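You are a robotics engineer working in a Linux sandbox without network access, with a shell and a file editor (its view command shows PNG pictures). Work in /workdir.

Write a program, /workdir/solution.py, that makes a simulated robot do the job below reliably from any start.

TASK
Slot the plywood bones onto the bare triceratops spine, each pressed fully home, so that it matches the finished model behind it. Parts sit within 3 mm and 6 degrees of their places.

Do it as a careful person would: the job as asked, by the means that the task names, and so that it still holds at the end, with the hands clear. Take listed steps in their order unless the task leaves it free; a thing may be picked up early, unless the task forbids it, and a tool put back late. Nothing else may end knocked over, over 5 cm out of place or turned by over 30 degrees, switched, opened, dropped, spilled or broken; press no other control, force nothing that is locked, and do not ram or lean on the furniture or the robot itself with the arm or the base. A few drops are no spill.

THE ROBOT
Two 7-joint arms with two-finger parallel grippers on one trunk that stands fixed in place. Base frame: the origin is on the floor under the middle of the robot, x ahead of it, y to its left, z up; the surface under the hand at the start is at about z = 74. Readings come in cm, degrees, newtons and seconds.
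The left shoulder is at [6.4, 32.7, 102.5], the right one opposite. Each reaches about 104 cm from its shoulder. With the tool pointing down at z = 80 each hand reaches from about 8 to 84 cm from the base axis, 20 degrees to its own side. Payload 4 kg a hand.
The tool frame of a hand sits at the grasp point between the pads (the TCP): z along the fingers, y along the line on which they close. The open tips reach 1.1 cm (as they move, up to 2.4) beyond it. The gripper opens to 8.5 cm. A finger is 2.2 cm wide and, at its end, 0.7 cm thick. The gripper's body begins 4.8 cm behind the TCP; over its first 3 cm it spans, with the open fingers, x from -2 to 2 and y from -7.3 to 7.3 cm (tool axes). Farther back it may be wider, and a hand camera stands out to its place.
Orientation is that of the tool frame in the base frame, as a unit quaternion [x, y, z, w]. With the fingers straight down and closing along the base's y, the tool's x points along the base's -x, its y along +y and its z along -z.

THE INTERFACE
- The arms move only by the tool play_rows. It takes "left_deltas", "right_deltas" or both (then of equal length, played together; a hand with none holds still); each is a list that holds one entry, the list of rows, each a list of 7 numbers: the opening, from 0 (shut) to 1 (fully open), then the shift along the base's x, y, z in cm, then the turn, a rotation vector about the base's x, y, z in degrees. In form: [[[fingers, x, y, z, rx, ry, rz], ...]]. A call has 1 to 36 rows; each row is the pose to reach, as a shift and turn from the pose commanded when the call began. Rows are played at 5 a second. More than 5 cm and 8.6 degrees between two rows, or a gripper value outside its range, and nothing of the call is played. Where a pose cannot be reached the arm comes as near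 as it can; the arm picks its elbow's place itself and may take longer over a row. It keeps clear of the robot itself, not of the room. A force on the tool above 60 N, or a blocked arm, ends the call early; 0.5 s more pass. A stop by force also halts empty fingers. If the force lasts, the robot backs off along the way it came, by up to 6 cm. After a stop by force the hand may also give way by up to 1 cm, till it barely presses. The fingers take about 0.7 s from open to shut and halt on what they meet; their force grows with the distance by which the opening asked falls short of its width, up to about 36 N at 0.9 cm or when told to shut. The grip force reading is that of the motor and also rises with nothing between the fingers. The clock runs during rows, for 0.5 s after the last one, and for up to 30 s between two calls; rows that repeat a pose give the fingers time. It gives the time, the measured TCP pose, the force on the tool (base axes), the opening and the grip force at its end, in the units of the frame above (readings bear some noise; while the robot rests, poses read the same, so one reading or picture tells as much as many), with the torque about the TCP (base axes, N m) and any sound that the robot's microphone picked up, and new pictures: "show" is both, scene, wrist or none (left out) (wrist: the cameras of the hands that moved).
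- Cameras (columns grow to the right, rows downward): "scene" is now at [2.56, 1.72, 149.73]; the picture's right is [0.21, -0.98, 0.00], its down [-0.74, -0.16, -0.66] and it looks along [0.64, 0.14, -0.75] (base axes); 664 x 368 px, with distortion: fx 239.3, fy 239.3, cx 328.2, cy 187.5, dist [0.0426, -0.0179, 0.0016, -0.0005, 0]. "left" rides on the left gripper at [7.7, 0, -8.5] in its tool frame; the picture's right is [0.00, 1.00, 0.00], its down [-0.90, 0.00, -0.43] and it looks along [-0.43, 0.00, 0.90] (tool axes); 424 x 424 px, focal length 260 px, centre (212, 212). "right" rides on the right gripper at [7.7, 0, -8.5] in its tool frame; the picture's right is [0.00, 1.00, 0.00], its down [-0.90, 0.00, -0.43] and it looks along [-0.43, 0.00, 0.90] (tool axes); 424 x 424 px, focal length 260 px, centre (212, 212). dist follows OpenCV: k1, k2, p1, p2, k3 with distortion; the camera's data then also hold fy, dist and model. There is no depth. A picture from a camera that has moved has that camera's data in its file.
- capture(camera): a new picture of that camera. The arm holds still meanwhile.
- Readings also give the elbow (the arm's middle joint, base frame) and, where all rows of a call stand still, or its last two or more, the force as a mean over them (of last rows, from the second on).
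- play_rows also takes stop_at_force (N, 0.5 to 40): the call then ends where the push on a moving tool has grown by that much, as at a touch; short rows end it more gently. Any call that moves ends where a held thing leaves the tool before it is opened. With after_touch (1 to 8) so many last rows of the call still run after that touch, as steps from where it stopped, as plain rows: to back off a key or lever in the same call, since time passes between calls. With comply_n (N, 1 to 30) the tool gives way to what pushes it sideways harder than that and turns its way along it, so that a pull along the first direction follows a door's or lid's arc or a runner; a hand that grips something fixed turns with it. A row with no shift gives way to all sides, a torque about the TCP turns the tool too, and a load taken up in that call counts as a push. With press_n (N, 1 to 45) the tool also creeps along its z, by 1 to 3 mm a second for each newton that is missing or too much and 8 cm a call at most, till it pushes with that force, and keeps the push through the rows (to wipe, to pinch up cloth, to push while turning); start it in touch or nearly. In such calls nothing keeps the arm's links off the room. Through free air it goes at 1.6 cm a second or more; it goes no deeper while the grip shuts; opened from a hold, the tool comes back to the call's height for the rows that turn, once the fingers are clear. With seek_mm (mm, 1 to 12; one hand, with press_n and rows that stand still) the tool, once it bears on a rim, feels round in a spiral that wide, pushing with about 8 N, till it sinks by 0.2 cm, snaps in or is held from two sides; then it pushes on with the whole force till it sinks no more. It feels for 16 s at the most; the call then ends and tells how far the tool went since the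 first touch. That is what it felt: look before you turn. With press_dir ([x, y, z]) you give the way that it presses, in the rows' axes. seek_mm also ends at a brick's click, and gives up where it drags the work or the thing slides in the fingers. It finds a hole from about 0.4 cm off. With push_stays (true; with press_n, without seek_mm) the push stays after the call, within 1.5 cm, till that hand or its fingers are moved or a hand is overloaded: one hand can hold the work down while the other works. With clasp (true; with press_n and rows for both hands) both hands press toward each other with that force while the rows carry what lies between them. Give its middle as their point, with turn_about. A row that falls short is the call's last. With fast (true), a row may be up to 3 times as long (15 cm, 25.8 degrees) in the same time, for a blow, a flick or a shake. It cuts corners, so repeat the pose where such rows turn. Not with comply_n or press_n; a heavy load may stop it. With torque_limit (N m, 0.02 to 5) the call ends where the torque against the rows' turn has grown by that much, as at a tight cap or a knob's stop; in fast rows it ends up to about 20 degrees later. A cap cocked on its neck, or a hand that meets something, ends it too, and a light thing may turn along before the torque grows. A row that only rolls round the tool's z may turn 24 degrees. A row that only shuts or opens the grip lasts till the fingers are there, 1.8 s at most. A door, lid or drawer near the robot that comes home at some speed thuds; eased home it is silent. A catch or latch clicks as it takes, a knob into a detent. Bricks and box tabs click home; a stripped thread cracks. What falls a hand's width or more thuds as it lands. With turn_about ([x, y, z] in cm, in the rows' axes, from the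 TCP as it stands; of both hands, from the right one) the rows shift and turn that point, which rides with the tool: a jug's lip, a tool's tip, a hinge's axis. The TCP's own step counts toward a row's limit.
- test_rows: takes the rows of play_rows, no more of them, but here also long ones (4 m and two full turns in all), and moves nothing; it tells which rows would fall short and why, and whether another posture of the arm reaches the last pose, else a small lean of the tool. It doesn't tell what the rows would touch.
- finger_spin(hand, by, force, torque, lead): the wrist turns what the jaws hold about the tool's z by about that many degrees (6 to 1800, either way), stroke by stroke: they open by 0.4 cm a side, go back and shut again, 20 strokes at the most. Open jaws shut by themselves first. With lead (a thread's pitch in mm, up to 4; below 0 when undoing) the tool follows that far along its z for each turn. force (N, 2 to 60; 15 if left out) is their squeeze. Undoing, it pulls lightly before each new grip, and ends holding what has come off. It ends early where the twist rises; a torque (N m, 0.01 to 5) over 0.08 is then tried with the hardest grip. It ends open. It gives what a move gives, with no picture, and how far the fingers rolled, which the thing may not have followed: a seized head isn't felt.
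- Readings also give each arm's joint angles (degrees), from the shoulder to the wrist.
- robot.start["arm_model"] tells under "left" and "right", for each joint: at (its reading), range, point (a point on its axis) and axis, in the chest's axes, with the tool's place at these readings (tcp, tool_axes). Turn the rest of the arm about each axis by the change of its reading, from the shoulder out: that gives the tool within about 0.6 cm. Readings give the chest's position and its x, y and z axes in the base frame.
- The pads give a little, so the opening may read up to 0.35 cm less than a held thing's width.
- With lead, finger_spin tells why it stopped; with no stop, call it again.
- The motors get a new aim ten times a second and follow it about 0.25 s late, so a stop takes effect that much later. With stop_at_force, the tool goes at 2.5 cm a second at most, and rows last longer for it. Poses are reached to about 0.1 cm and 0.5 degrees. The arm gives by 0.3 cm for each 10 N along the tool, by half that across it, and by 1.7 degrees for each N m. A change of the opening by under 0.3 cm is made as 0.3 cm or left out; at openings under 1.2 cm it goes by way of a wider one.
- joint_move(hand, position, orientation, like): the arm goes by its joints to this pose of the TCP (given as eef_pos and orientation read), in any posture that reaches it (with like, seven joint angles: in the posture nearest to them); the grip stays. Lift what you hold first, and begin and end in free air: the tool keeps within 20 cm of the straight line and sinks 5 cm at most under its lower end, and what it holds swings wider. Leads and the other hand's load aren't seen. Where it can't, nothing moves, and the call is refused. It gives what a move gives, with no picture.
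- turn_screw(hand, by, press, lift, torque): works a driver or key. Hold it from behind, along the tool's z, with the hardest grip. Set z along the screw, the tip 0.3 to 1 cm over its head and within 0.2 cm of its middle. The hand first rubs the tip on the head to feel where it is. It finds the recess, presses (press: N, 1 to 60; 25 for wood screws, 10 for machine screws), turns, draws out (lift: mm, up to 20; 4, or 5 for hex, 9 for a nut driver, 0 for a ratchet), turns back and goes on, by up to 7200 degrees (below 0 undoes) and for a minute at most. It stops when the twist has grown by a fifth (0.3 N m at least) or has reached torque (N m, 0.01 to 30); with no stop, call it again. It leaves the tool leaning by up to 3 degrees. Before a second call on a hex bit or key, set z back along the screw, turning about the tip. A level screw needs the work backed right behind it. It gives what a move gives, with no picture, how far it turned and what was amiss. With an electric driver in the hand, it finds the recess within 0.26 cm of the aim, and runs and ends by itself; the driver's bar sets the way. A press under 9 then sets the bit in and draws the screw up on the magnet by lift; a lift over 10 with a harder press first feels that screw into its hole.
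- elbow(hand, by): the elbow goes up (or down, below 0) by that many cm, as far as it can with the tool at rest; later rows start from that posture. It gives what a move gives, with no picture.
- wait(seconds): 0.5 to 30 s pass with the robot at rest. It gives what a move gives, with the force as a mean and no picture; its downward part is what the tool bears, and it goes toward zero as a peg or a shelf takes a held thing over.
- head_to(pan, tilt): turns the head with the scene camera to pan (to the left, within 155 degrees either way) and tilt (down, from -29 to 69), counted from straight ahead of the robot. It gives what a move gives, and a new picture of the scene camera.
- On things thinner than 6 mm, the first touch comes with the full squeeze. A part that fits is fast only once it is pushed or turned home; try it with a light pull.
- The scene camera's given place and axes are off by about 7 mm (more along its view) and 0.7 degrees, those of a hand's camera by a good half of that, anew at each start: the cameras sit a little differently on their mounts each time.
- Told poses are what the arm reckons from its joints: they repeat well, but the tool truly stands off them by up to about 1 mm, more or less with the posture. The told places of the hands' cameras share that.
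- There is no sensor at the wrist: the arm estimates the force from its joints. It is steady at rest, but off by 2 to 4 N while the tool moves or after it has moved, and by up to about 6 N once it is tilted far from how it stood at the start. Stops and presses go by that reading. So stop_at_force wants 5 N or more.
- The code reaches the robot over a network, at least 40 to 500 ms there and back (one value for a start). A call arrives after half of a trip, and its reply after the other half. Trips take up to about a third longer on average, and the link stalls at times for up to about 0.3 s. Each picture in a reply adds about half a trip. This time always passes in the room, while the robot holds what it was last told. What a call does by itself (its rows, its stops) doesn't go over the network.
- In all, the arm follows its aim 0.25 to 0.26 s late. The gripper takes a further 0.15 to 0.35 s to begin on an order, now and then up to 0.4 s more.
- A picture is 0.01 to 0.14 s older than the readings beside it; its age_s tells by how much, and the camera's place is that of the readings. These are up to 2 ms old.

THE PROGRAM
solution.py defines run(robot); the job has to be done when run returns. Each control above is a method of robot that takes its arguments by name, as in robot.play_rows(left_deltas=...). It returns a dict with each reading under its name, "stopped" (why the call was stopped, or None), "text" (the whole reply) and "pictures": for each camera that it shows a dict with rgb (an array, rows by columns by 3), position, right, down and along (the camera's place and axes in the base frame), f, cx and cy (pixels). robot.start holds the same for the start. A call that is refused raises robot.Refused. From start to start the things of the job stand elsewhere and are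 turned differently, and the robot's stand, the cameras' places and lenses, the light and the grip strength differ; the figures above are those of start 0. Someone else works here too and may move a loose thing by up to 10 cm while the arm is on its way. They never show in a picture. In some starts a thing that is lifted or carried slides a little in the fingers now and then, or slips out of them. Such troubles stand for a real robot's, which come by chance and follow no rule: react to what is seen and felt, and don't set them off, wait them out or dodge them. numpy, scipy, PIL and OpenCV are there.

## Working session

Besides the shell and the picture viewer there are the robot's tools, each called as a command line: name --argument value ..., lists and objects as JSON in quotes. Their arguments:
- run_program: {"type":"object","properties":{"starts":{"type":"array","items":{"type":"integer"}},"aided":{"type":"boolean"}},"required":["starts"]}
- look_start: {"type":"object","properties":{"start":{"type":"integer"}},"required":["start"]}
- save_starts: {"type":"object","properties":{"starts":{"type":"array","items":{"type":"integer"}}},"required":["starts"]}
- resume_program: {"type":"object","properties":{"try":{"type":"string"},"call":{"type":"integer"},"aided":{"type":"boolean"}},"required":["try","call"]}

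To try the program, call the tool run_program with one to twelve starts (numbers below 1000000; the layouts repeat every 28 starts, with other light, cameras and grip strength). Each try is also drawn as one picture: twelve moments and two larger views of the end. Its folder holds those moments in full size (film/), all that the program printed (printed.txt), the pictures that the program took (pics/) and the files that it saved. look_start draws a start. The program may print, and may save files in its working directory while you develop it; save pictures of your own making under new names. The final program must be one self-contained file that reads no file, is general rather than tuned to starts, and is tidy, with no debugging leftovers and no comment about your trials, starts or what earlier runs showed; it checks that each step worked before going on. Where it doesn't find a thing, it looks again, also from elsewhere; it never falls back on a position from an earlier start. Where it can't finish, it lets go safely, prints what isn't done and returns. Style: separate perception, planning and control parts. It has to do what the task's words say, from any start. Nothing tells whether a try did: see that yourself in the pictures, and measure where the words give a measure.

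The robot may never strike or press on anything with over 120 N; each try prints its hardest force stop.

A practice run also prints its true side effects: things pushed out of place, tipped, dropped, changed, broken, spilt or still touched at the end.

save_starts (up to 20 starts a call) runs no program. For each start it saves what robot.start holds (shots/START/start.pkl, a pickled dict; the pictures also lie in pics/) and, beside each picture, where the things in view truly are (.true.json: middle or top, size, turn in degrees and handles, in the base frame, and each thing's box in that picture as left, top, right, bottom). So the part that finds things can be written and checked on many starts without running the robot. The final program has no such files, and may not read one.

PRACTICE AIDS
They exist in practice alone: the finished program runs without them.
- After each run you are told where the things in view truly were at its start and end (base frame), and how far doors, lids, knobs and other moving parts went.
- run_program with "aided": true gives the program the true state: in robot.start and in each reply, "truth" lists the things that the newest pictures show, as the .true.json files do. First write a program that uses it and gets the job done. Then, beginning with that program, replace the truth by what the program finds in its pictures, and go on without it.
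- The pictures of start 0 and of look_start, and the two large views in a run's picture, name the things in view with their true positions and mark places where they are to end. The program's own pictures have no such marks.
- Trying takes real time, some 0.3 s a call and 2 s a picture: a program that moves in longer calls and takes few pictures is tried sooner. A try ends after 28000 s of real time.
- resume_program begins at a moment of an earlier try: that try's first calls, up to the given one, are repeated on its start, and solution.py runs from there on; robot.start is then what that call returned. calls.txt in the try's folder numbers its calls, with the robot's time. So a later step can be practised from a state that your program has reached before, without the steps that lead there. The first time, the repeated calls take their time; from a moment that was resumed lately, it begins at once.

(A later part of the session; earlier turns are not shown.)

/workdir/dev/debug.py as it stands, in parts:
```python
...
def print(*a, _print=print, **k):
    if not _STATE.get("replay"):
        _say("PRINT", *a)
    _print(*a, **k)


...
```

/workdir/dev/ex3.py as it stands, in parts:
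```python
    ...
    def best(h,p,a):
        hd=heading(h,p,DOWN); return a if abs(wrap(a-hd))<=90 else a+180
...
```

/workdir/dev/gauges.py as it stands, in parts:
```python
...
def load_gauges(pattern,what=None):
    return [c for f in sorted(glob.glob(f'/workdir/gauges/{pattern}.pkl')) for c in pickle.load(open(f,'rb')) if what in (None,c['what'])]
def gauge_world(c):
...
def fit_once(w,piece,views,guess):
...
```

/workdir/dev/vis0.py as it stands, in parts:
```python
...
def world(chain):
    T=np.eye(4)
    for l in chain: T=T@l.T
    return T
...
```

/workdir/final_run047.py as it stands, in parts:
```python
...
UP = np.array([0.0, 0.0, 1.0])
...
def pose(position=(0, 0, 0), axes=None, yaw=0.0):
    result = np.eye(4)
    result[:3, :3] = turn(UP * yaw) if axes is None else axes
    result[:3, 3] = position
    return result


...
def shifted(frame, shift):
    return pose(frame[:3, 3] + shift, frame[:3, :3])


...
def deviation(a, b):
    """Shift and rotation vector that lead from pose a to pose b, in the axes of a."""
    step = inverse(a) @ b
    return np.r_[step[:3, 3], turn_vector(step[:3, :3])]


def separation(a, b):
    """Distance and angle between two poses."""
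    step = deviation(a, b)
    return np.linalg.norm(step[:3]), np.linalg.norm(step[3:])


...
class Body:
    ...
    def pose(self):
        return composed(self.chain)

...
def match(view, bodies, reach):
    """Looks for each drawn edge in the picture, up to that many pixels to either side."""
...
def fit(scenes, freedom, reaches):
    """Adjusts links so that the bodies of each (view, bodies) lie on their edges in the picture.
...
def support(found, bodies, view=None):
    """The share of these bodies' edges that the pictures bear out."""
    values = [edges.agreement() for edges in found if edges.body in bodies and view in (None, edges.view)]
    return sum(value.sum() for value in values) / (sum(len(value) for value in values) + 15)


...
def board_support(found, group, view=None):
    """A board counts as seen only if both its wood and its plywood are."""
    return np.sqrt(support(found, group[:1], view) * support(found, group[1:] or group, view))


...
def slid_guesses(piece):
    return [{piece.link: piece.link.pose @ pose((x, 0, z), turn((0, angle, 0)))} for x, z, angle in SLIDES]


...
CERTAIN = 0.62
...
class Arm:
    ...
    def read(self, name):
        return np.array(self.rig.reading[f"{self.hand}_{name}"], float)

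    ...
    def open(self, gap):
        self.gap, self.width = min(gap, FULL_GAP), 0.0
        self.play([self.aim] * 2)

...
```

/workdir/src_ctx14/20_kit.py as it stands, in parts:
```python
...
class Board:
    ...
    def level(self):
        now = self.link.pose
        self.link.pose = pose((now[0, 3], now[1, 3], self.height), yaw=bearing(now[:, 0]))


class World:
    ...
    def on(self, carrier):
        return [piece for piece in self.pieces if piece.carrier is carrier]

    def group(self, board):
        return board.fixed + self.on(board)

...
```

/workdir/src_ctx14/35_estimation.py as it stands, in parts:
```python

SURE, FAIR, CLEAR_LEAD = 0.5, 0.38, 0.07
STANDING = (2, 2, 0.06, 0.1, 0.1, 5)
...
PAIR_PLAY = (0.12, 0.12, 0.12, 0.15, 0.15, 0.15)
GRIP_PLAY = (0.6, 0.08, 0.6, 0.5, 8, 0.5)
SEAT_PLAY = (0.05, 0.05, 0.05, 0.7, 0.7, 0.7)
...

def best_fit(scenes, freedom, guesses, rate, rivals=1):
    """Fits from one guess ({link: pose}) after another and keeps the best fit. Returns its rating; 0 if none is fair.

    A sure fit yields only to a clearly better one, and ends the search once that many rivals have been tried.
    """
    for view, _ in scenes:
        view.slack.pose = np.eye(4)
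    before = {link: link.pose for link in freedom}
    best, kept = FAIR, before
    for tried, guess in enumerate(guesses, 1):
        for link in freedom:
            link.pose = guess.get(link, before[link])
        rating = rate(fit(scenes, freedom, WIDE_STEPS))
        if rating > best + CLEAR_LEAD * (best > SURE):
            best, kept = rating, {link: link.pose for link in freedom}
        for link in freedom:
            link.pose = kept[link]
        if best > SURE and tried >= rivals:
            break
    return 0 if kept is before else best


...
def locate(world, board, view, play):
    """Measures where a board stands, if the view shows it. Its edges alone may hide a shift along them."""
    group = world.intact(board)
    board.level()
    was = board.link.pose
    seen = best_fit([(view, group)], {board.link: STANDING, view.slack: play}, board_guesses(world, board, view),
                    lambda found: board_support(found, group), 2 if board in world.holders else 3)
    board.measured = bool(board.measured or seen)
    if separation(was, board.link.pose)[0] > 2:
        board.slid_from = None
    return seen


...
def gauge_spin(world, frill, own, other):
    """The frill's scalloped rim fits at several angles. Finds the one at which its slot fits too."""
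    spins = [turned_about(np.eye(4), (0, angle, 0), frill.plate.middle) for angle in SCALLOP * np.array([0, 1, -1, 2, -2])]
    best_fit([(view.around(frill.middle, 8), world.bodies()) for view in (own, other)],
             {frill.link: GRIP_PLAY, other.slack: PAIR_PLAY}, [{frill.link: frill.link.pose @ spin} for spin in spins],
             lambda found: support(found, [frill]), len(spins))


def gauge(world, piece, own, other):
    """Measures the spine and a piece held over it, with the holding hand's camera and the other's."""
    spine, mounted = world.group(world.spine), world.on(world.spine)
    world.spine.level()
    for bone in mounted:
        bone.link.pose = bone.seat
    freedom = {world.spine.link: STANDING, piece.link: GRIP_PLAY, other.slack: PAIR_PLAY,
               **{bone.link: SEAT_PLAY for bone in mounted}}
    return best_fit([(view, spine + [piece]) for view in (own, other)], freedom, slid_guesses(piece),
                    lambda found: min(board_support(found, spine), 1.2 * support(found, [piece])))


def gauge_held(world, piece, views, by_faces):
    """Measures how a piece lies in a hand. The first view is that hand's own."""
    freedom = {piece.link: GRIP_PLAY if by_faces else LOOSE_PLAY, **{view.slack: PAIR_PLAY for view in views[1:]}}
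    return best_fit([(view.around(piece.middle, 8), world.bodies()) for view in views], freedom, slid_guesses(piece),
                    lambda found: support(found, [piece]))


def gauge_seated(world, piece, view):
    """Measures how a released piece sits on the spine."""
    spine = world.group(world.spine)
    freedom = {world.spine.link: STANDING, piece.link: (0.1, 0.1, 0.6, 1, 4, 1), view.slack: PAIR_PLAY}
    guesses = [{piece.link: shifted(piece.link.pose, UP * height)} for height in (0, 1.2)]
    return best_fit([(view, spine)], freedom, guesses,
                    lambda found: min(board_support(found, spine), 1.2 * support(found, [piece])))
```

```bash
cd /workdir && ls runs | grep -E '^04[2-8]' | tr '\n' ' '; echo; ls gauges; cat v/h1.txt; cat dev/load.py; cat dev/h2.py 2>/dev/null | head -40
```

```text
042_start223 042_start224 042_start225 042_start226 042_start227 042_start228 042_start229 042_start230 043_start231 043_start232 043_start233 044_start233 045_start233 046_start230 046_start234 046_start235 046_start236 047_start237 047_start238 047_start239 047_start240 047_start241 047_start242 047_start243 047_start244 047_start245 047_start246 047_start247 047_start248 048_start239 048_start240 
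046_start230.pkl
046_start234.pkl
048_start239.pkl
048_start240.pkl
import glob,sys,pickle,time
for f in sorted(glob.glob('/workdir/src/[0-8]*.py')):
    exec(compile(open(f).read(),f,'exec'))
np.set_printoptions(suppress=True,linewidth=200,precision=2)
def overlay(v,bodies):
    label,_=render(v,bodies)
    im=cv2.resize(v.rgb.astype(np.uint8)[:,:,::-1],None,fx=FINE,fy=FINE,interpolation=cv2.INTER_CUBIC)
    e=(label!=np.roll(label,1,0))|(label!=np.roll(label,1,1))
    im[e]=(255,255,0)
    m=cv2.resize(v.mask,None,fx=FINE,fy=FINE,interpolation=cv2.INTER_NEAREST)
    im[(m!=np.roll(m,1,0))|(m!=np.roll(m,1,1))]=(0,0,255)
    return im
def montage(ims,nc,path='v/o.png',scale=1):
    ims=[cv2.resize(i,None,fx=scale,fy=scale,interpolation=cv2.INTER_AREA) for i in ims]
    H=max(i.shape[0] for i in ims);W=max(i.shape[1] for i in ims)
    ims=[np.pad(i,((0,H-i.shape[0]),(0,W-i.shape[1]),(0,0))) for i in ims]
    while len(ims)%nc: ims.append(np.zeros_like(ims[0]))
    cv2.imwrite(path,np.vstack([np.hstack(ims[i:i+nc]) for i in range(0,len(ims),nc)]))
def eef(L,h): return pose(L[h+'_eef_pos'],Rotation.from_quat(L[h+'_orientation']).as_matrix())
"""Across the chest: where did arms arrive, and where not? (from the traces)"""
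exec(open('/workdir/dev/load.py').read())
import os
rows=[]
for f in sorted(glob.glob('runs/0[1-4]*/log.pkl'))[-int(sys.argv[1]):]:
    st,log=pickle.load(open(f,'rb'))
    M={h:ArmModel(st,h) for h in HANDS}
    for i,(n,k,r) in enumerate(log):
        if n!='play_rows' or isinstance(r,str): continue
        for h in HANDS:
            if h+'_deltas' in k:
                t=eef(r,h); m=M[h]; s=-np.sign(m.shoulder[1])
                w=m.wrist(t); other=m.shoulder*(1,-1,1)
                short='short' in r['text'] or 'not reach' in r['text'] or 'as near' in r['text']
                rows.append((s*m.heading(w),np.linalg.norm((w-other)[:2]),m.stretch(t),w[0],s*w[1],w[2],short,f.split('/')[1],i+1,h,r['text'] if short else ''))
pickle.dump(rows,open('v/h2.pkl','wb'))
rows.sort(key=lambda r:-r[0])
print(len(rows))
seen=set()
for r in rows[:400]:
    key=(r[7],round(r[0]/2))
    if key in seen: continue
    seen.add(key); print(np.round(r[:6]),r[6:10])
    if len(seen)>45: break
print([r[10] for r in rows if r[6]][0][:700])
```

```bash
cd /workdir && cat > dev/h5.py <<'EOF'
"""All guesses of each gauge case: supports and where they end."""
exec(open('/workdir/dev/gauges.py').read())
def one(c):
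    w,piece,views=gauge_world(c)
    start=piece.link.pose.copy(); sp=w.spine.link.pose.copy(); out=[]
    for g in slid_guesses(piece):
        w.spine.link.pose=sp.copy()
        found,spine=fit_once(w,piece,views,g[piece.link])
        out.append((board_support(found,spine),support(found,[piece]),piece.link.pose.copy()))
        piece.link.pose=start
    return dict(run=c['run'],n=c['n'],kind=piece.kind,index=c['index'],start=start,out=out,after=c['after'],rating=c['rating'],grip=c['grip'])
if __name__=='__main__':
    for name in sys.argv[1:]:
        path=f'v/h5_{name}.pkl'
        if os.path.exists(path): continue
        cases=load_gauges(name,'gauge'); t=time.time()
        if name!='048_start240':
            seen=set(); keep=[]
            for c in cases:
                if c['index'] not in seen: keep.append(c)
                seen.add(c['index'])
            cases=keep
        res=[one(c) for c in cases]
        pickle.dump(res,open(path,'wb')); print(name,len(res),time.time()-t,flush=True)
EOF
timeout 560 python3 dev/h5.py 048_start239; ls gauges
```

```text
048_start239 10 260.40843892097473
046_start230.pkl
046_start234.pkl
046_start235.pkl
048_start239.pkl
048_start240.pkl
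```

```bash
cd /workdir && pkill xargs; pkill -f dev/h1.py; sleep 1; ls gauges; (python3 dev/h5.py 048_start240 > v/h5a.txt 2>&1 &) ; timeout 560 python3 dev/h5.py 046_start230 046_start234 046_start235; cat v/h5a.txt
```

```text
046_start230.pkl
046_start234.pkl
046_start235.pkl
048_start239.pkl
048_start240.pkl
046_start230 10 158.26641035079956
046_start234 10 202.87743592262268
046_start235 10 196.07994079589844
```

```bash
cd /workdir && sleep 120; cat v/h5a.txt; cat > dev/h6.py <<'EOF'
exec(open('/workdir/dev/load.py').read())
for f in sorted(glob.glob('v/h5_*.pkl')):
    print(f)
    for r in pickle.load(open(f,'rb')):
        out=r['out']; best=max(out,key=lambda o:o[1])
        s=''
        for b,p,P in out:
            d,a=separation(best[2],P)
            s+=f" {b:.2f}/{p:.2f}{'*' if d<0.15 and a<2 else ' '}"
        print(f"{r['n']:4d} {r['kind'][:10]:10s} {r['rating']:.2f}",s, np.round(separation(best[2],r['after']),1), np.round(separation(best[2],r['start']),1))
EOF
python3 dev/h6.py
```

```text
v/h5_046_start230.pkl
  37 hip bone   0.64  0.64/0.58* 0.63/0.51* 0.63/0.36  0.64/0.31  0.65/0.31  0.64/0.24  0.64/0.31  0.64/0.28  [0. 0.] [0.3 0.6]
  72 shoulder b 0.64  0.64/0.74* 0.64/0.73* 0.64/0.43  0.64/0.35  0.64/0.30  0.64/0.27  0.65/0.34  0.65/0.36  [0. 0.] [0.5 0.7]
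  95 hind leg   0.62  0.62/0.53* 0.61/0.53* 0.62/0.16  0.62/0.22  0.62/0.11  0.62/0.13  0.61/0.22  0.62/0.14  [0. 0.] [0.3 0.9]
 117 hind leg   0.55  0.55/0.58* 0.55/0.58* 0.55/0.58* 0.54/0.21  0.54/0.33  0.54/0.14  0.55/0.19  0.55/0.18  [0.  0.5] [0.1 0.4]
 141 foreleg    0.54  0.54/0.75* 0.55/0.75* 0.54/0.74* 0.54/0.20  0.54/0.74* 0.54/0.73* 0.54/0.33  0.54/0.20  [0.  0.1] [0.5 0.4]
 162 foreleg    0.55  0.55/0.70* 0.54/0.69* 0.54/0.69* 0.54/0.18  0.54/0.68* 0.55/0.66* 0.54/0.28  0.55/0.25  [0. 0.] [0.1 0.2]
 184 middle rib 0.61  0.61/0.75* 0.62/0.76* 0.61/0.68  0.61/0.49  0.61/0.76* 0.62/0.29  0.62/0.29  0.61/0.28  [0.  0.3] [0.2 0.1]
 248 long rib   0.62  0.62/0.68* 0.62/0.67* 0.63/0.36  0.62/0.42  0.64/0.41  0.62/0.68* 0.62/0.32  0.63/0.24  [0. 0.] [0.2 0.2]
 287 short rib  0.64  0.64/0.62* 0.64/0.69* 0.64/0.58  0.64/0.54  0.64/0.22  0.64/0.29  0.64/0.34  0.64/0.35  [0.1 1.3] [0.7 0.6]
 309 frill      0.65  0.65/0.75* 0.64/0.73* 0.64/0.61  0.64/0.36  0.64/0.71* 0.64/0.20  0.64/0.36  0.64/0.28  [0. 0.] [0.  0.4]
v/h5_046_start234.pkl
  59 hip bone   0.73  0.73/0.21  0.73/0.65* 0.73/0.32  0.73/0.23  0.73/0.22  0.73/0.29  0.73/0.64* 0.73/0.32  [0. 0.] [1.5 0.1]
 118 shoulder b 0.71  0.71/0.71* 0.71/0.70* 0.71/0.69* 0.71/0.70* 0.71/0.26  0.71/0.34  0.70/0.34  0.70/0.36  [0. 0.] [0.1 0.1]
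 140 hind leg   0.66  0.66/0.58* 0.67/0.56* 0.66/0.60* 0.66/0.08  0.66/0.56* 0.67/0.25  0.66/0.12  0.66/0.08  [0.  0.5] [0.1 0.3]
 177 hind leg   0.69  0.69/0.58* 0.68/0.18  0.67/0.57* 0.67/0.15  0.69/0.57* 0.67/0.12  0.67/0.15  0.68/0.14  [0. 0.] [0.1 0.2]
 197 foreleg    0.63  0.63/0.76* 0.63/0.77* 0.63/0.76* 0.63/0.28  0.63/0.57  0.63/0.13  0.63/0.34  0.63/0.20  [0. 0.] [0.5 0.8]
 218 foreleg    0.63  0.63/0.74* 0.63/0.74* 0.64/0.73* 0.63/0.15  0.63/0.74* 0.64/0.71* 0.64/0.27  0.64/0.21  [0. 0.] [0.1 0.2]
 241 middle rib 0.64  0.64/0.70* 0.64/0.70* 0.64/0.69* 0.64/0.69* 0.64/0.69* 0.64/0.70* 0.64/0.21  0.64/0.12  [0.  0.1] [0.1 0.8]
 262 long rib   0.69  0.69/0.74* 0.69/0.73* 0.69/0.27  0.69/0.36  0.69/0.25  0.69/0.30  0.69/0.28  0.69/0.24  [0. 0.] [0.1 0.5]
 282 short rib  0.69  0.69/0.78* 0.69/0.78* 0.69/0.60  0.69/0.63  0.69/0.21  0.69/0.24  0.69/0.29  0.69/0.22  [0.  0.4] [0.2 0.2]
 303 frill      0.67  0.67/0.64* 0.67/0.61* 0.67/0.23  0.67/0.33  0.67/0.21  0.67/0.17  0.67/0.30  0.67/0.24  [0. 0.] [0.  0.1]
v/h5_046_start235.pkl
  37 hip bone   0.55  0.68/0.46* 0.68/0.44* 0.68/0.27  0.68/0.32  0.68/0.30  0.68/0.21  0.68/0.35  0.68/0.32  [0. 0.] [0.1 0.6]
  60 shoulder b 0.66  0.66/0.62* 0.65/0.62* 0.65/0.30  0.66/0.40  0.66/0.29  0.65/0.25  0.66/0.38  0.66/0.32  [0. 0.] [0.  0.4]
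  83 hind leg   0.65  0.65/0.61* 0.65/0.62* 0.64/0.17  0.66/0.61* 0.64/0.12  0.64/0.60* 0.64/0.27  0.64/0.21  [0. 0.] [0.1 0.2]
 153 hind leg   0.59  0.59/0.50* 0.59/0.32  0.60/0.23  0.60/0.25  0.59/0.36  0.59/0.23  0.59/0.27  0.59/0.18  [0. 0.] [0.1 0.2]
 175 foreleg    0.63  0.63/0.63* 0.63/0.60* 0.63/0.49  0.63/0.14  0.64/0.10  0.63/0.18  0.63/0.23  0.63/0.14  [0. 0.] [0.1 0.4]
 199 foreleg    0.60  0.60/0.68* 0.60/0.65* 0.60/0.67* 0.60/0.10  0.60/0.67* 0.60/0.67* 0.60/0.26  0.60/0.16  [0. 0.] [0.1 0.6]
 220 middle rib 0.63  0.63/0.68* 0.63/0.67* 0.63/0.60  0.63/0.48  0.63/0.30  0.63/0.28  0.63/0.30  0.63/0.24  [0. 0.] [0.2 0.5]
 242 long rib   0.62  0.62/0.65* 0.62/0.64* 0.63/0.31  0.62/0.36  0.62/0.32  0.62/0.61* 0.62/0.30  0.62/0.27  [0. 0.] [0.2 0.2]
 292 short rib  0.57  0.57/0.64* 0.56/0.63* 0.57/0.48  0.56/0.48  0.57/0.15  0.56/0.15  0.57/0.22  0.57/0.21  [0. 0.] [0.3 0.5]
 314 frill      0.65  0.65/0.62* 0.65/0.40  0.65/0.46  0.65/0.30  0.65/0.53  0.65/0.18  0.65/0.32  0.65/0.33  [0. 0.] [0.1 0.4]
v/h5_048_start239.pkl
  38 hip bone   0.53  0.74/0.44* 0.74/0.44* 0.74/0.31  0.74/0.24  0.74/0.23  0.74/0.31  0.74/0.40  0.74/0.30  [0. 0.] [0.1 0.1]
  59 shoulder b 0.68  0.68/0.65* 0.68/0.66* 0.68/0.65* 0.68/0.63* 0.68/0.22  0.68/0.27  0.68/0.32  0.68/0.31  [0.  0.1] [0.1 0.2]
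  83 hind leg   0.63  0.64/0.52* 0.64/0.33  0.64/0.25  0.64/0.19  0.64/0.21  0.64/0.22  0.64/0.23  0.64/0.23  [0. 0.] [0.2 1.4]
 107 hind leg   0.61  0.67/0.51* 0.67/0.41  0.67/0.25  0.67/0.28  0.66/0.22  0.66/0.19  0.67/0.23  0.67/0.24  [0. 0.] [0.2 0.2]
 129 foreleg    0.61  0.61/0.59* 0.61/0.56* 0.61/0.57* 0.62/0.19  0.61/0.14  0.61/0.22  0.61/0.27  0.61/0.27  [0. 0.] [0.1 0.5]
 154 foreleg    0.63  0.63/0.65* 0.63/0.62* 0.63/0.64  0.64/0.61* 0.63/0.22  0.61/0.65* 0.62/0.25  0.62/0.27  [0. 0.] [0.  0.6]
 176 middle rib 0.72  0.72/0.66* 0.72/0.66* 0.72/0.43  0.72/0.51  0.72/0.24  0.72/0.27  0.72/0.28  0.72/0.25  [0.  0.2] [0.1 0. ]
 198 long rib   0.70  0.73/0.58* 0.73/0.59* 0.73/0.31  0.73/0.27  0.72/0.33  0.72/0.16  0.73/0.32  0.73/0.24  [0.  0.3] [0.1 0.1]
 219 short rib  0.69  0.69/0.65* 0.69/0.64* 0.69/0.51  0.69/0.50  0.69/0.22  0.68/0.10  0.69/0.28  0.69/0.25  [0. 0.] [0.  0.5]
 241 frill      0.62  0.62/0.70* 0.62/0.69* 0.62/0.64* 0.62/0.62  0.62/0.67* 0.63/0.17  0.62/0.22  0.61/0.19  [0. 0.] [0.  0.2]
```

```bash
cd /workdir && sleep 200; cat v/h5a.txt; cat > dev/h6.py <<'EOF'
exec(open('/workdir/dev/load.py').read())
for f in sorted(glob.glob(f'v/h5_{sys.argv[1]}.pkl')):
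    print(f)
    for r in pickle.load(open(f,'rb')):
        out=r['out']; best=max(out,key=lambda o:o[1])
        s=''
        for b,p,P in out:
            d=deviation(best[2],P)
            if p>0.4: s+=f" {p:.2f}({d[0]:+.1f},{d[2]:+.1f},{d[4]:+3.0f})"
            else: s+=f" {p:.2f}"
        print(f"{r['n']:4d} {r['kind'][:10]:10s} {r['rating']:.2f} b{best[0]:.2f}",s, np.round(deviation(best[2],r['after'])[[0,2,4]],1), np.round(deviation(best[2],r['start'])[[0,2,4]],1))
EOF
python3 dev/h6.py '046*' | grep -E 'rib|frill'; python3 dev/h6.py '048_start240'
```

```text
048_start240 47 793.7356421947479
 184 middle rib 0.61 b0.61  0.75(-0.0,-0.0, +0) 0.76(-0.1,-0.0, +0) 0.68(-0.2,+0.0, +4) 0.49(+0.3,-0.1,-11) 0.76(+0.0,+0.0, +0) 0.29 0.29 0.28 [-0.  -0.   0.3] [-0.2  0.1  0.1]
 248 long rib   0.62 b0.62  0.68(+0.0,+0.0, +0) 0.67(-0.0,-0.0, +0) 0.36 0.42(+0.3,+0.3, -7) 0.41(+0.0,-0.1, +2) 0.68(-0.1,+0.0, +0) 0.32 0.24 [0. 0. 0.] [0.1 0.2 0.2]
 287 short rib  0.64 b0.64  0.62(+0.0,+0.1, -1) 0.69(+0.0,+0.0, +0) 0.58(-0.2,+0.1, +7) 0.54(+0.3,+0.2,-13) 0.22 0.29 0.34 0.35 [ 0.   0.1 -1.3] [ 0.2  0.7 -0.6]
 309 frill      0.65 b0.65  0.75(+0.0,+0.0, +0) 0.73(-0.0,-0.0, +0) 0.61(-0.1,+0.0, +3) 0.36 0.71(+0.1,+0.0, -1) 0.20 0.36 0.28 [0. 0. 0.] [ 0.  -0.  -0.4]
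 241 middle rib 0.64 b0.64  0.70(-0.0,+0.0, +0) 0.70(+0.0,+0.0, +0) 0.69(-0.1,+0.0, +2) 0.69(+0.1,+0.0, -1) 0.69(+0.0,+0.0, -0) 0.70(-0.1,+0.0, +1) 0.21 0.12 [-0.   0.   0.1] [-0.   0.1  0.8]
 262 long rib   0.69 b0.69  0.74(+0.0,+0.0, +0) 0.73(-0.0,-0.0, +0) 0.27 0.36 0.25 0.30 0.28 0.24 [0. 0. 0.] [0.  0.1 0.5]
 282 short rib  0.69 b0.69  0.78(+0.0,+0.0, -0) 0.78(+0.0,+0.0, +0) 0.60(-0.2,+0.1, +9) 0.63(+0.2,+0.1, -9) 0.21 0.24 0.29 0.22 [ 0.   0.  -0.4] [ 0.1  0.1 -0.1]
 303 frill      0.67 b0.67  0.64(+0.0,+0.0, +0) 0.61(-0.0,-0.0, +0) 0.23 0.33 0.21 0.17 0.30 0.24 [0. 0. 0.] [-0.  -0.  -0.1]
 220 middle rib 0.63 b0.63  0.68(+0.0,+0.0, +0) 0.67(-0.0,-0.0, +0) 0.60(-0.2,-0.0, +4) 0.48(+0.3,-0.1, -8) 0.30 0.28 0.30 0.24 [-0. -0. -0.] [-0.1  0.1 -0.5]
 242 long rib   0.62 b0.62  0.65(+0.0,+0.0, +0) 0.64(-0.0,-0.0, +0) 0.31 0.36 0.32 0.61(-0.0,-0.0, +0) 0.30 0.27 [ 0. -0. -0.] [-0.1  0.1  0.2]
 292 short rib  0.57 b0.57  0.64(+0.0,+0.0, +0) 0.63(-0.0,-0.1, +0) 0.48(-0.3,+0.1,+10) 0.48(+0.3,+0.0,-10) 0.15 0.15 0.22 0.21 [ 0. -0. -0.] [0.2 0.2 0.5]
 314 frill      0.65 b0.65  0.62(+0.0,+0.0, +0) 0.40(+0.2,-0.9, -1) 0.46(-0.2,+0.0, +4) 0.30 0.53(+0.2,+0.1, -3) 0.18 0.32 0.33 [-0. -0.  0.] [-0.  -0.   0.4]
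v/h5_048_start240.pkl
  34 hip bone   0.44 b0.44  0.78(+0.0,+0.0, +0) 0.32 0.48(-0.1,+0.0, +5) 0.40(+0.2,-0.3, -9) 0.33 0.24 0.26 0.18 [-0.1  0.   5.1] [-0.1 -0.  -0.3]
  34 hip bone   0.44 b0.44  0.78(+0.0,+0.0, +0) 0.32 0.30 0.77(+0.0,+0.0, -0) 0.27 0.20 0.28 0.18 [ 0.   0.  -0.2] [-0.1  0.   5. ]
  37 hip bone   0.46 b0.46  0.65(-0.0,+0.0, -0) 0.65(+0.0,+0.0, +0) 0.65(-0.0,+0.0, +0) 0.65(-0.0,+0.0, -0) 0.22 0.20 0.24 0.19 [0. 0. 0.] [ 0.  -0.  -0.5]
  37 hip bone   0.46 b0.46  0.65(-0.0,+0.0, -0) 0.65(+0.0,+0.0, +0) 0.65(-0.0,+0.0, +0) 0.65(-0.0,+0.0, -0) 0.25 0.21 0.29 0.19 [0. 0. 0.] [ 0. -0. -0.]
  57 shoulder b 0.54 b0.54  0.60(+0.0,+0.0, +0) 0.60(-0.0,-0.0, +0) 0.30 0.59(+0.0,-0.0, -0) 0.22 0.28 0.23 0.18 [0. 0. 0.] [ 0.   0.1 -0.1]
  60 shoulder b 0.52 b0.51  0.66(+0.0,+0.1, -0) 0.66(+0.0,+0.0, +0) 0.43(-0.2,+0.1, +9) 0.57(+0.1,+0.0, -3) 0.30 0.29 0.27 0.25 [ 0.   0.1 -0.3] [ 0.1 -0.  -0.4]
  80 hind leg   0.50 b0.50  0.70(+0.0,+0.0, +0) 0.37 0.62(-0.1,-0.1, +2) 0.68(+0.0,+0.0, -1) 0.56(+0.2,+0.0, -2) 0.18 0.29 0.18 [0. 0. 0.] [-0.2 -0.1  1.2]
  80 hind leg   0.50 b0.50  0.69(+0.0,+0.0, +0) 0.65(+0.0,-0.1, +1) 0.68(-0.0,-0.0, +1) 0.68(+0.0,+0.0, -1) 0.50(+0.4,+0.0, -3) 0.59(-0.3,-0.0, +3) 0.27 0.17 [0. 0. 0.] [-0.  -0.   0.2]
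  83 hind leg   0.48 b0.48  0.74(+0.0,+0.0, +0) 0.54(+0.3,-0.8, +0) 0.59(-0.3,-0.2, +5) 0.46(+0.1,+0.0,-13) 0.56(+0.9,-0.0, -6) 0.28 0.49(+0.1,-2.0, +2) 0.42(+0.1,-3.0, +2) [ 0.1 -3.   2.2] [ 0.  -0.  -0.3]
  83 hind leg   0.48 b0.48  0.41(+0.1,+2.1, +1) 0.47(+0.0,+1.0, +0) 0.35 0.27 0.47(+1.0,+2.1, -4) 0.34 0.50(+0.0,+0.0, +0) 0.47(+0.0,-0.9, +0) [0.1 2.1 1.4] [0. 2. 0.]
  88 hind leg   0.00 b0.50  0.21 0.22 0.13 0.24 0.15 0.21 0.18 0.17 [-0.  -0.3 13.6] [-0.  -0.3 13.6]
  88 hind leg   0.00 b0.50  0.22 0.21 0.13 0.23 0.15 0.23 0.21 0.17 [ 1.1 -0.  -0. ] [ 1.1 -0.  -0. ]
 139 hind leg   0.56 b0.55  0.57(-0.0,-0.0, +0) 0.56(-0.0,-0.0, +0) 0.19 0.57(+0.0,+0.0, +0) 0.12 0.15 0.31 0.22 [-0.  -0.   0.2] [-0.1 -0.1  0.3]
 142 hind leg   0.50 b0.50  0.65(+0.0,+0.0, +0) 0.65(+0.0,-0.0, +0) 0.35 0.62(+0.1,+0.0, -1) 0.22 0.64(-0.1,+0.0, +1) 0.29 0.26 [0. 0. 0.] [-0.  -0.   0.1]
 159 foreleg    0.57 b0.57  0.79(+0.0,+0.0, +0) 0.79(+0.0,-0.0, -0) 0.30 0.24 0.23 0.20 0.32 0.21 [0. 0. 0.] [-0.1 -0.  -0.6]
 162 foreleg    0.61 b0.61  0.68(+0.0,+0.0, +0) 0.55(+0.0,-0.2, -1) 0.33 0.21 0.39 0.27 0.24 0.19 [0. 0. 0.] [ 0.   0.  -0.2]
 180 foreleg    0.54 b0.55  0.74(-0.0,-0.0, +0) 0.74(-0.0,-0.0, +0) 0.36 0.74(+0.0,+0.0, +0) 0.21 0.74(-0.0,-0.0, +0) 0.25 0.20 [-0.  -0.   0.2] [ 0.   0.  -0.3]
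 183 foreleg    0.57 b0.57  0.64(+0.0,+0.0, +0) 0.59(+0.0,-0.1, -1) 0.44(-0.2,+0.1, +5) 0.24 0.63(+0.1,+0.0, -1) 0.21 0.24 0.22 [0. 0. 0.] [ 0.  -0.1 -0.8]
 200 middle rib 0.50 b0.49  0.74(+0.1,-0.0, -1) 0.73(+0.1,-0.0, -1) 0.73(+0.0,-0.0, +1) 0.73(+0.1,-0.0, -2) 0.14 0.74(+0.0,+0.0, +0) 0.15 0.10 [ 0.1 -0.  -0.6] [-0.1 -0.  -0.5]
 200 middle rib 0.50 b0.49  0.75(+0.0,+0.0, +0) 0.74(+0.0,-0.0, +0) 0.73(-0.0,+0.0, +1) 0.73(+0.0,-0.0, -1) 0.14 0.75(-0.0,+0.0, +1) 0.12 0.11 [ 0.  -0.   0.1] [-0.  -0.   0.1]
 203 middle rib 0.46 b0.45  0.76(+0.0,+0.0, +0) 0.75(-0.0,-0.0, +0) 0.72(-0.1,+0.0, +2) 0.60(+0.2,-0.0, -5) 0.17 0.22 0.20 0.17 [-0.  -0.   0.1] [-0.  -0.   0.3]
 203 middle rib 0.45 b0.45  0.76(+0.0,+0.0, +0) 0.76(-0.0,-0.0, +0) 0.73(-0.1,+0.0, +2) 0.59(+0.2,-0.0, -5) 0.16 0.22 0.19 0.19 [-0.  -0.   0.2] [-0.  -0.   0.1]
 226 long rib   0.59 b0.59  0.60(+0.0,+0.0, +0) 0.59(+0.0,-0.0, -0) 0.19 0.16 0.18 0.09 0.18 0.13 [0. 0. 0.] [-0.   0.1 -0. ]
 229 long rib   0.56 b0.56  0.65(-0.0,+0.0, +0) 0.65(+0.0,+0.0, +0) 0.63(-0.1,+0.0, +1) 0.46(+0.3,-0.1, -6) 0.20 0.20 0.23 0.20 [-0.  0.  0.] [-0.   0.   0.4]
 251 short rib  0.46 b0.46  0.65(+0.0,+0.0, +0) 0.64(+0.0,-0.0, +0) 0.49(-0.3,+0.2,+12) 0.51(+0.3,+0.0,-10) 0.08 0.17 0.16 0.12 [0. 0. 0.] [0.1 0.1 0.6]
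 251 short rib  0.46 b0.46  0.65(+0.0,+0.0, +0) 0.64(-0.0,-0.0, +0) 0.52(-0.3,+0.0,+10) 0.52(+0.3,+0.0,-11) 0.20 0.19 0.17 0.14 [0. 0. 0.] [-0.   0.  -0.1]
 254 short rib  0.46 b0.46  0.57(+0.0,+0.0, +0) 0.35 0.48(-0.3,+0.1,+13) 0.39 0.22 0.23 0.25 0.18 [  0.3  -0.2 -16. ] [-0.1 -0.1 -1.1]
 254 short rib  0.46 b0.46  0.45(+0.4,-0.1,-15) 0.32 0.56(+0.0,+0.0, +0) 0.23 0.22 0.18 0.23 0.22 [  0.4  -0.1 -15.3] [  0.3  -0.2 -15.1]
 257 short rib  0.43 b0.43  0.47(+0.4,-0.0,-13) 0.38 0.55(+0.0,+0.0, +0) 0.27 0.18 0.20 0.24 0.22 [0. 0. 0.] [  0.3  -0.  -14. ]
 257 short rib  0.43 b0.43  0.55(+0.0,+0.0, +0) 0.33 0.46(-0.3,+0.1,+12) 0.46(+0.4,-0.0,-15) 0.20 0.26 0.26 0.19 [0. 0. 0.] [ 0.   0.  -0.1]
 260 short rib  0.45 b0.45  0.55(+0.0,+0.0, +0) 0.44(-0.0,-0.2, +0) 0.48(-0.3,+0.1,+11) 0.43(+0.3,-0.0,-14) 0.19 0.25 0.20 0.19 [  0.3  -0.  -13.9] [ 0.1 -0.  -2. ]
 260 short rib  0.45 b0.45  0.49(+0.3,+0.1,-11) 0.41(+0.6,-0.7,-13) 0.54(+0.0,+0.0, +0) 0.30 0.16 0.19 0.24 0.24 [  0.3   0.1 -11. ] [  0.3  -0.  -13.8]
 266 short rib  0.46 b0.46  0.48(+0.3,+0.0,-11) 0.37 0.52(+0.0,+0.0, +0) 0.37 0.20 0.21 0.26 0.26 [  0.3   0.  -11.5] [  0.4   0.1 -13.1]
 266 short rib  0.46 b0.46  0.52(+0.0,+0.0, +0) 0.36 0.51(-0.3,+0.1,+13) 0.38 0.20 0.22 0.22 0.22 [0. 0. 0.] [ 0.1  0.  -0.8]
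 330 short rib  0.48 b0.48  0.62(+0.0,+0.0, +0) 0.35 0.54(-0.2,+0.0, +9) 0.47(+0.3,+0.0,-11) 0.15 0.62(-0.1,-0.0, +2) 0.19 0.12 [-0.1 -0.   2. ] [ 0.2  0.  -0.9]
 330 short rib  0.48 b0.48  0.64(+0.0,+0.0, +0) 0.62(-0.0,-0.0, +0) 0.51(-0.3,+0.0,+12) 0.52(+0.2,+0.0, -9) 0.16 0.21 0.20 0.13 [0. 0. 0.] [-0.   0.   0.2]
 333 short rib  0.46 b0.46  0.53(+0.0,+0.0, +0) 0.35 0.46(-0.3,-0.0,+12) 0.48(+0.3,+0.1,-12) 0.23 0.18 0.22 0.16 [-0.3 -0.  12.4] [ 0.1 -0.1  2.1]
 333 short rib  0.46 b0.46  0.53(+0.0,+0.0, +0) 0.35 0.37 0.52(+0.3,+0.0,-11) 0.17 0.14 0.25 0.23 [  0.3   0.  -11.4] [ 0.  -0.1  2.5]
 336 short rib  0.50 b0.50  0.49(+0.0,+0.0, +0) 0.37 0.49(-0.3,-0.1,+12) 0.46(+0.3,+0.1,-12) 0.22 0.18 0.26 0.19 [-0.3 -0.1 11.6] [-0.1 -0.1  1.8]
 339 short rib  0.48 b0.48  0.53(+0.0,+0.0, +0) 0.34 0.47(-0.4,+0.0,+14) 0.53(+0.3,+0.1,-12) 0.21 0.16 0.25 0.23 [  0.3   0.1 -11.8] [-0.   0.1  1.9]
 339 short rib  0.48 b0.48  0.52(+0.3,+0.0,-11) 0.37 0.55(+0.0,+0.0, +0) 0.48(+0.6,+0.3,-24) 0.28 0.16 0.27 0.18 [  0.3   0.  -11.1] [  0.2   0.1 -10.8]
 362 frill      0.50 b0.50  0.60(+0.0,+0.0, +0) 0.60(+0.0,-0.0, -0) 0.26 0.55(+0.1,-0.0, -2) 0.13 0.09 0.23 0.17 [0. 0. 0.] [-0.1  0.2  0.1]
 362 frill      0.50 b0.48  0.60(-0.0,+0.0, +0) 0.60(+0.0,+0.0, +0) 0.24 0.53(+0.1,+0.0, -2) 0.12 0.37 0.23 0.15 [-0.   0.   0.2] [-0.   0.   0.3]
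 365 frill      0.51 b0.51  0.51(+0.0,+0.0, +0) 0.30 0.26 0.40(+0.4,-0.1,-14) 0.17 0.13 0.29 0.25 [0. 0. 0.] [ 0.  -0.   0.6]
 406 hind leg   0.50 b0.50  0.58(+0.0,+0.0, +0) 0.57(-0.0,-0.0, +0) 0.15 0.07 0.07 0.57(-0.0,+0.0, +0) 0.15 0.16 [-0.  -0.   0.1] [ 0.3  0.1 -0.9]
 409 hind leg   0.50 b0.50  0.51(+0.0,+0.0, +0) 0.39 0.25 0.15 0.10 0.18 0.15 0.15 [0. 0. 0.] [ 0.  -0.2 -0.1]
 409 hind leg   0.50 b0.50  0.51(+0.0,+0.0, +0) 0.45(+0.0,-0.2, -0) 0.24 0.19 0.12 0.17 0.16 0.14 [ 0.  -0.2 -0.4] [ 0. -0.  0.]
```

```bash
cd /workdir && python3 - <<'EOF'
p='src/35_estimation.py'
s=open(p).read()
s=s.replace("SURE, FAIR, CLEAR_LEAD = 0.5, 0.38, 0.07","CERTAIN, SURE, FAIR, CLEAR_LEAD = 0.65, 0.5, 0.38, 0.07")
s=s.replace('''def best_fit(scenes, freedom, guesses, rate, rivals=1):
    """Fits from one guess ({link: pose}) after another and keeps the best fit. Returns its rating; 0 if none is fair.

    A sure fit yields only to a clearly better one, and ends the search once that many rivals have been tried.
    """''','''def best_fit(scenes, freedom, guesses, rate, enough=SURE, rivals=1):
    """Fits from one guess ({link: pose}) after another and keeps the best fit. Returns its rating; 0 if none is fair.

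    A sure fit yields only to a clearly better one. A good enough one ends the search, once that many rivals are tried.
    """''')
s=s.replace("        if best > SURE and tried >= rivals:","        if best > enough and tried >= rivals:")
s=s.replace("lambda found: board_support(found, group), 2 if board in world.holders else 3)","lambda found: board_support(found, group), rivals=2 if board in world.holders else 3)")
s=s.replace("lambda found: support(found, [frill]), len(spins))","lambda found: support(found, [frill]), rivals=len(spins))")
s=s.replace('''def gauge(world, piece, own, other):''','''def fit_at_spine(world, piece, views, freedom, guesses):
    """Fits a piece and the spine together. The piece's edges choose the guess; the rating is that of the worse seen."""
    spine = world.group(world.spine)
    bodies = list(dict.fromkeys(spine + [piece]))
    rating = best_fit([(view, bodies) for view in views], {world.spine.link: STANDING, **freedom}, guesses,
                      lambda found: 1.2 * support(found, [piece]) * (board_support(found, spine) > FAIR), 1.2 * CERTAIN)
    return rating and min(rating, board_support([edges for view in views for edges in match(view, bodies, 2)], spine))


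def gauge(world, piece, own, other):''')
s=s.replace('''    spine, mounted = world.group(world.spine), world.on(world.spine)
    world.spine.level()
    for bone in mounted:
        bone.link.pose = bone.seat
    freedom = {world.spine.link: STANDING, piece.link: GRIP_PLAY, other.slack: PAIR_PLAY,
               **{bone.link: SEAT_PLAY for bone in mounted}}
    return best_fit([(view, spine + [piece]) for view in (own, other)], freedom, slid_guesses(piece),
                    lambda found: min(board_support(found, spine), 1.2 * support(found, [piece])))
''','''    mounted = world.on(world.spine)
    world.spine.level()
    for bone in mounted:
        bone.link.pose = bone.seat
    freedom = {piece.link: GRIP_PLAY, other.slack: PAIR_PLAY, **{bone.link: SEAT_PLAY for bone in mounted}}
    return fit_at_spine(world, piece, (own, other), freedom, slid_guesses(piece))
''')
s=s.replace('''                    lambda found: support(found, [piece]))


def gauge_seated''','''                    lambda found: support(found, [piece]), CERTAIN)


def gauge_seated''')
s=s.replace('''    spine = world.group(world.spine)
    freedom = {world.spine.link: STANDING, piece.link: (0.1, 0.1, 0.6, 1, 4, 1), view.slack: PAIR_PLAY}
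    guesses = [{piece.link: shifted(piece.link.pose, UP * height)} for height in (0, 1.2)]
    return best_fit([(view, spine)], freedom, guesses,
                    lambda found: min(board_support(found, spine), 1.2 * support(found, [piece])))''','''    guesses = [{piece.link: shifted(piece.link.pose, UP * height)} for height in (0, 1.2)]
    return fit_at_spine(world, piece, [view], {piece.link: (0.1, 0.1, 0.6, 1, 4, 1), view.slack: PAIR_PLAY}, guesses)''')
open(p,'w').write(s)
EOF
diff src_ctx14/35_estimation.py src/35_estimation.py; grep -n "best_fit" src/*.py dev/debug.py; grep -n "def group" -A8 src/20_kit.py
```

```text
3c3
< SURE, FAIR, CLEAR_LEAD = 0.5, 0.38, 0.07
---
> CERTAIN, SURE, FAIR, CLEAR_LEAD = 0.65, 0.5, 0.38, 0.07
15c15
< def best_fit(scenes, freedom, guesses, rate, rivals=1):
---
> def best_fit(scenes, freedom, guesses, rate, enough=SURE, rivals=1):
18c18
<     A sure fit yields only to a clearly better one, and ends the search once that many rivals have been tried.
---
>     A sure fit yields only to a clearly better one. A good enough one ends the search, once that many rivals are tried.
32c32
<         if best > SURE and tried >= rivals:
---
>         if best > enough and tried >= rivals:
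107c107
<                     lambda found: board_support(found, group), 2 if board in world.holders else 3)
---
>                     lambda found: board_support(found, group), rivals=2 if board in world.holders else 3)
155c155,164
<              lambda found: support(found, [frill]), len(spins))
---
>              lambda found: support(found, [frill]), rivals=len(spins))
> 
> 
> def fit_at_spine(world, piece, views, freedom, guesses):
>     """Fits a piece and the spine together. The piece's edges choose the guess; the rating is that of the worse seen."""
>     spine = world.group(world.spine)
>     bodies = list(dict.fromkeys(spine + [piece]))
>     rating = best_fit([(view, bodies) for view in views], {world.spine.link: STANDING, **freedom}, guesses,
>                       lambda found: 1.2 * support(found, [piece]) * (board_support(found, spine) > FAIR), 1.2 * CERTAIN)
>     return rating and min(rating, board_support([edges for view in views for edges in match(view, bodies, 2)], spine))
160c169
<     spine, mounted = world.group(world.spine), world.on(world.spine)
---
>     mounted = world.on(world.spine)
164,167c173,174
<     freedom = {world.spine.link: STANDING, piece.link: GRIP_PLAY, other.slack: PAIR_PLAY,
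<                **{bone.link: SEAT_PLAY for bone in mounted}}
<     return best_fit([(view, spine + [piece]) for view in (own, other)], freedom, slid_guesses(piece),
<                     lambda found: min(board_support(found, spine), 1.2 * support(found, [piece])))
---
>     freedom = {piece.link: GRIP_PLAY, other.slack: PAIR_PLAY, **{bone.link: SEAT_PLAY for bone in mounted}}
>     return fit_at_spine(world, piece, (own, other), freedom, slid_guesses(piece))
174c181
<                     lambda found: support(found, [piece]))
---
>                     lambda found: support(found, [piece]), CERTAIN)
179,180d185
<     spine = world.group(world.spine)
<     freedom = {world.spine.link: STANDING, piece.link: (0.1, 0.1, 0.6, 1, 4, 1), view.slack: PAIR_PLAY}
182,183c187
<     return best_fit([(view, spine)], freedom, guesses,
<                     lambda found: min(board_support(found, spine), 1.2 * support(found, [piece])))
---
>     return fit_at_spine(world, piece, [view], {piece.link: (0.1, 0.1, 0.6, 1, 4, 1), view.slack: PAIR_PLAY}, guesses)
src/35_estimation.py:15:def best_fit(scenes, freedom, guesses, rate, enough=SURE, rivals=1):
src/35_estimation.py:106:    seen = best_fit([(view, group)], {board.link: STANDING, view.slack: play}, board_guesses(world, board, view),
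src/35_estimation.py:132:    return best_fit(scenes, freedom, [{}, reconciled(mount, sightings)],
src/35_estimation.py:153:    best_fit([(view.around(frill.middle, 8), world.bodies()) for view in (own, other)],
src/35_estimation.py:162:    rating = best_fit([(view, bodies) for view in views], {world.spine.link: STANDING, **freedom}, guesses,
src/35_estimation.py:180:    return best_fit([(view.around(piece.middle, 8), world.bodies()) for view in views], freedom, slid_guesses(piece),
dev/debug.py:88:_best_fit = best_fit
dev/debug.py:91:def best_fit(scenes, freedom, guesses, rate, *more):
dev/debug.py:97:    r = _best_fit(scenes, freedom, guesses, rated, *more)
210:    def group(self, board):
211-        return board.fixed + self.on(board)
212-
213-    def intact(self, board):
214-        """What can be counted on to be seen of a board."""
215-        return board.fixed if board.upset else self.group(board)
216-
217-    def bodies(self):
218-        fixed = [body for board in self.boards if board.found for body in board.fixed]
```

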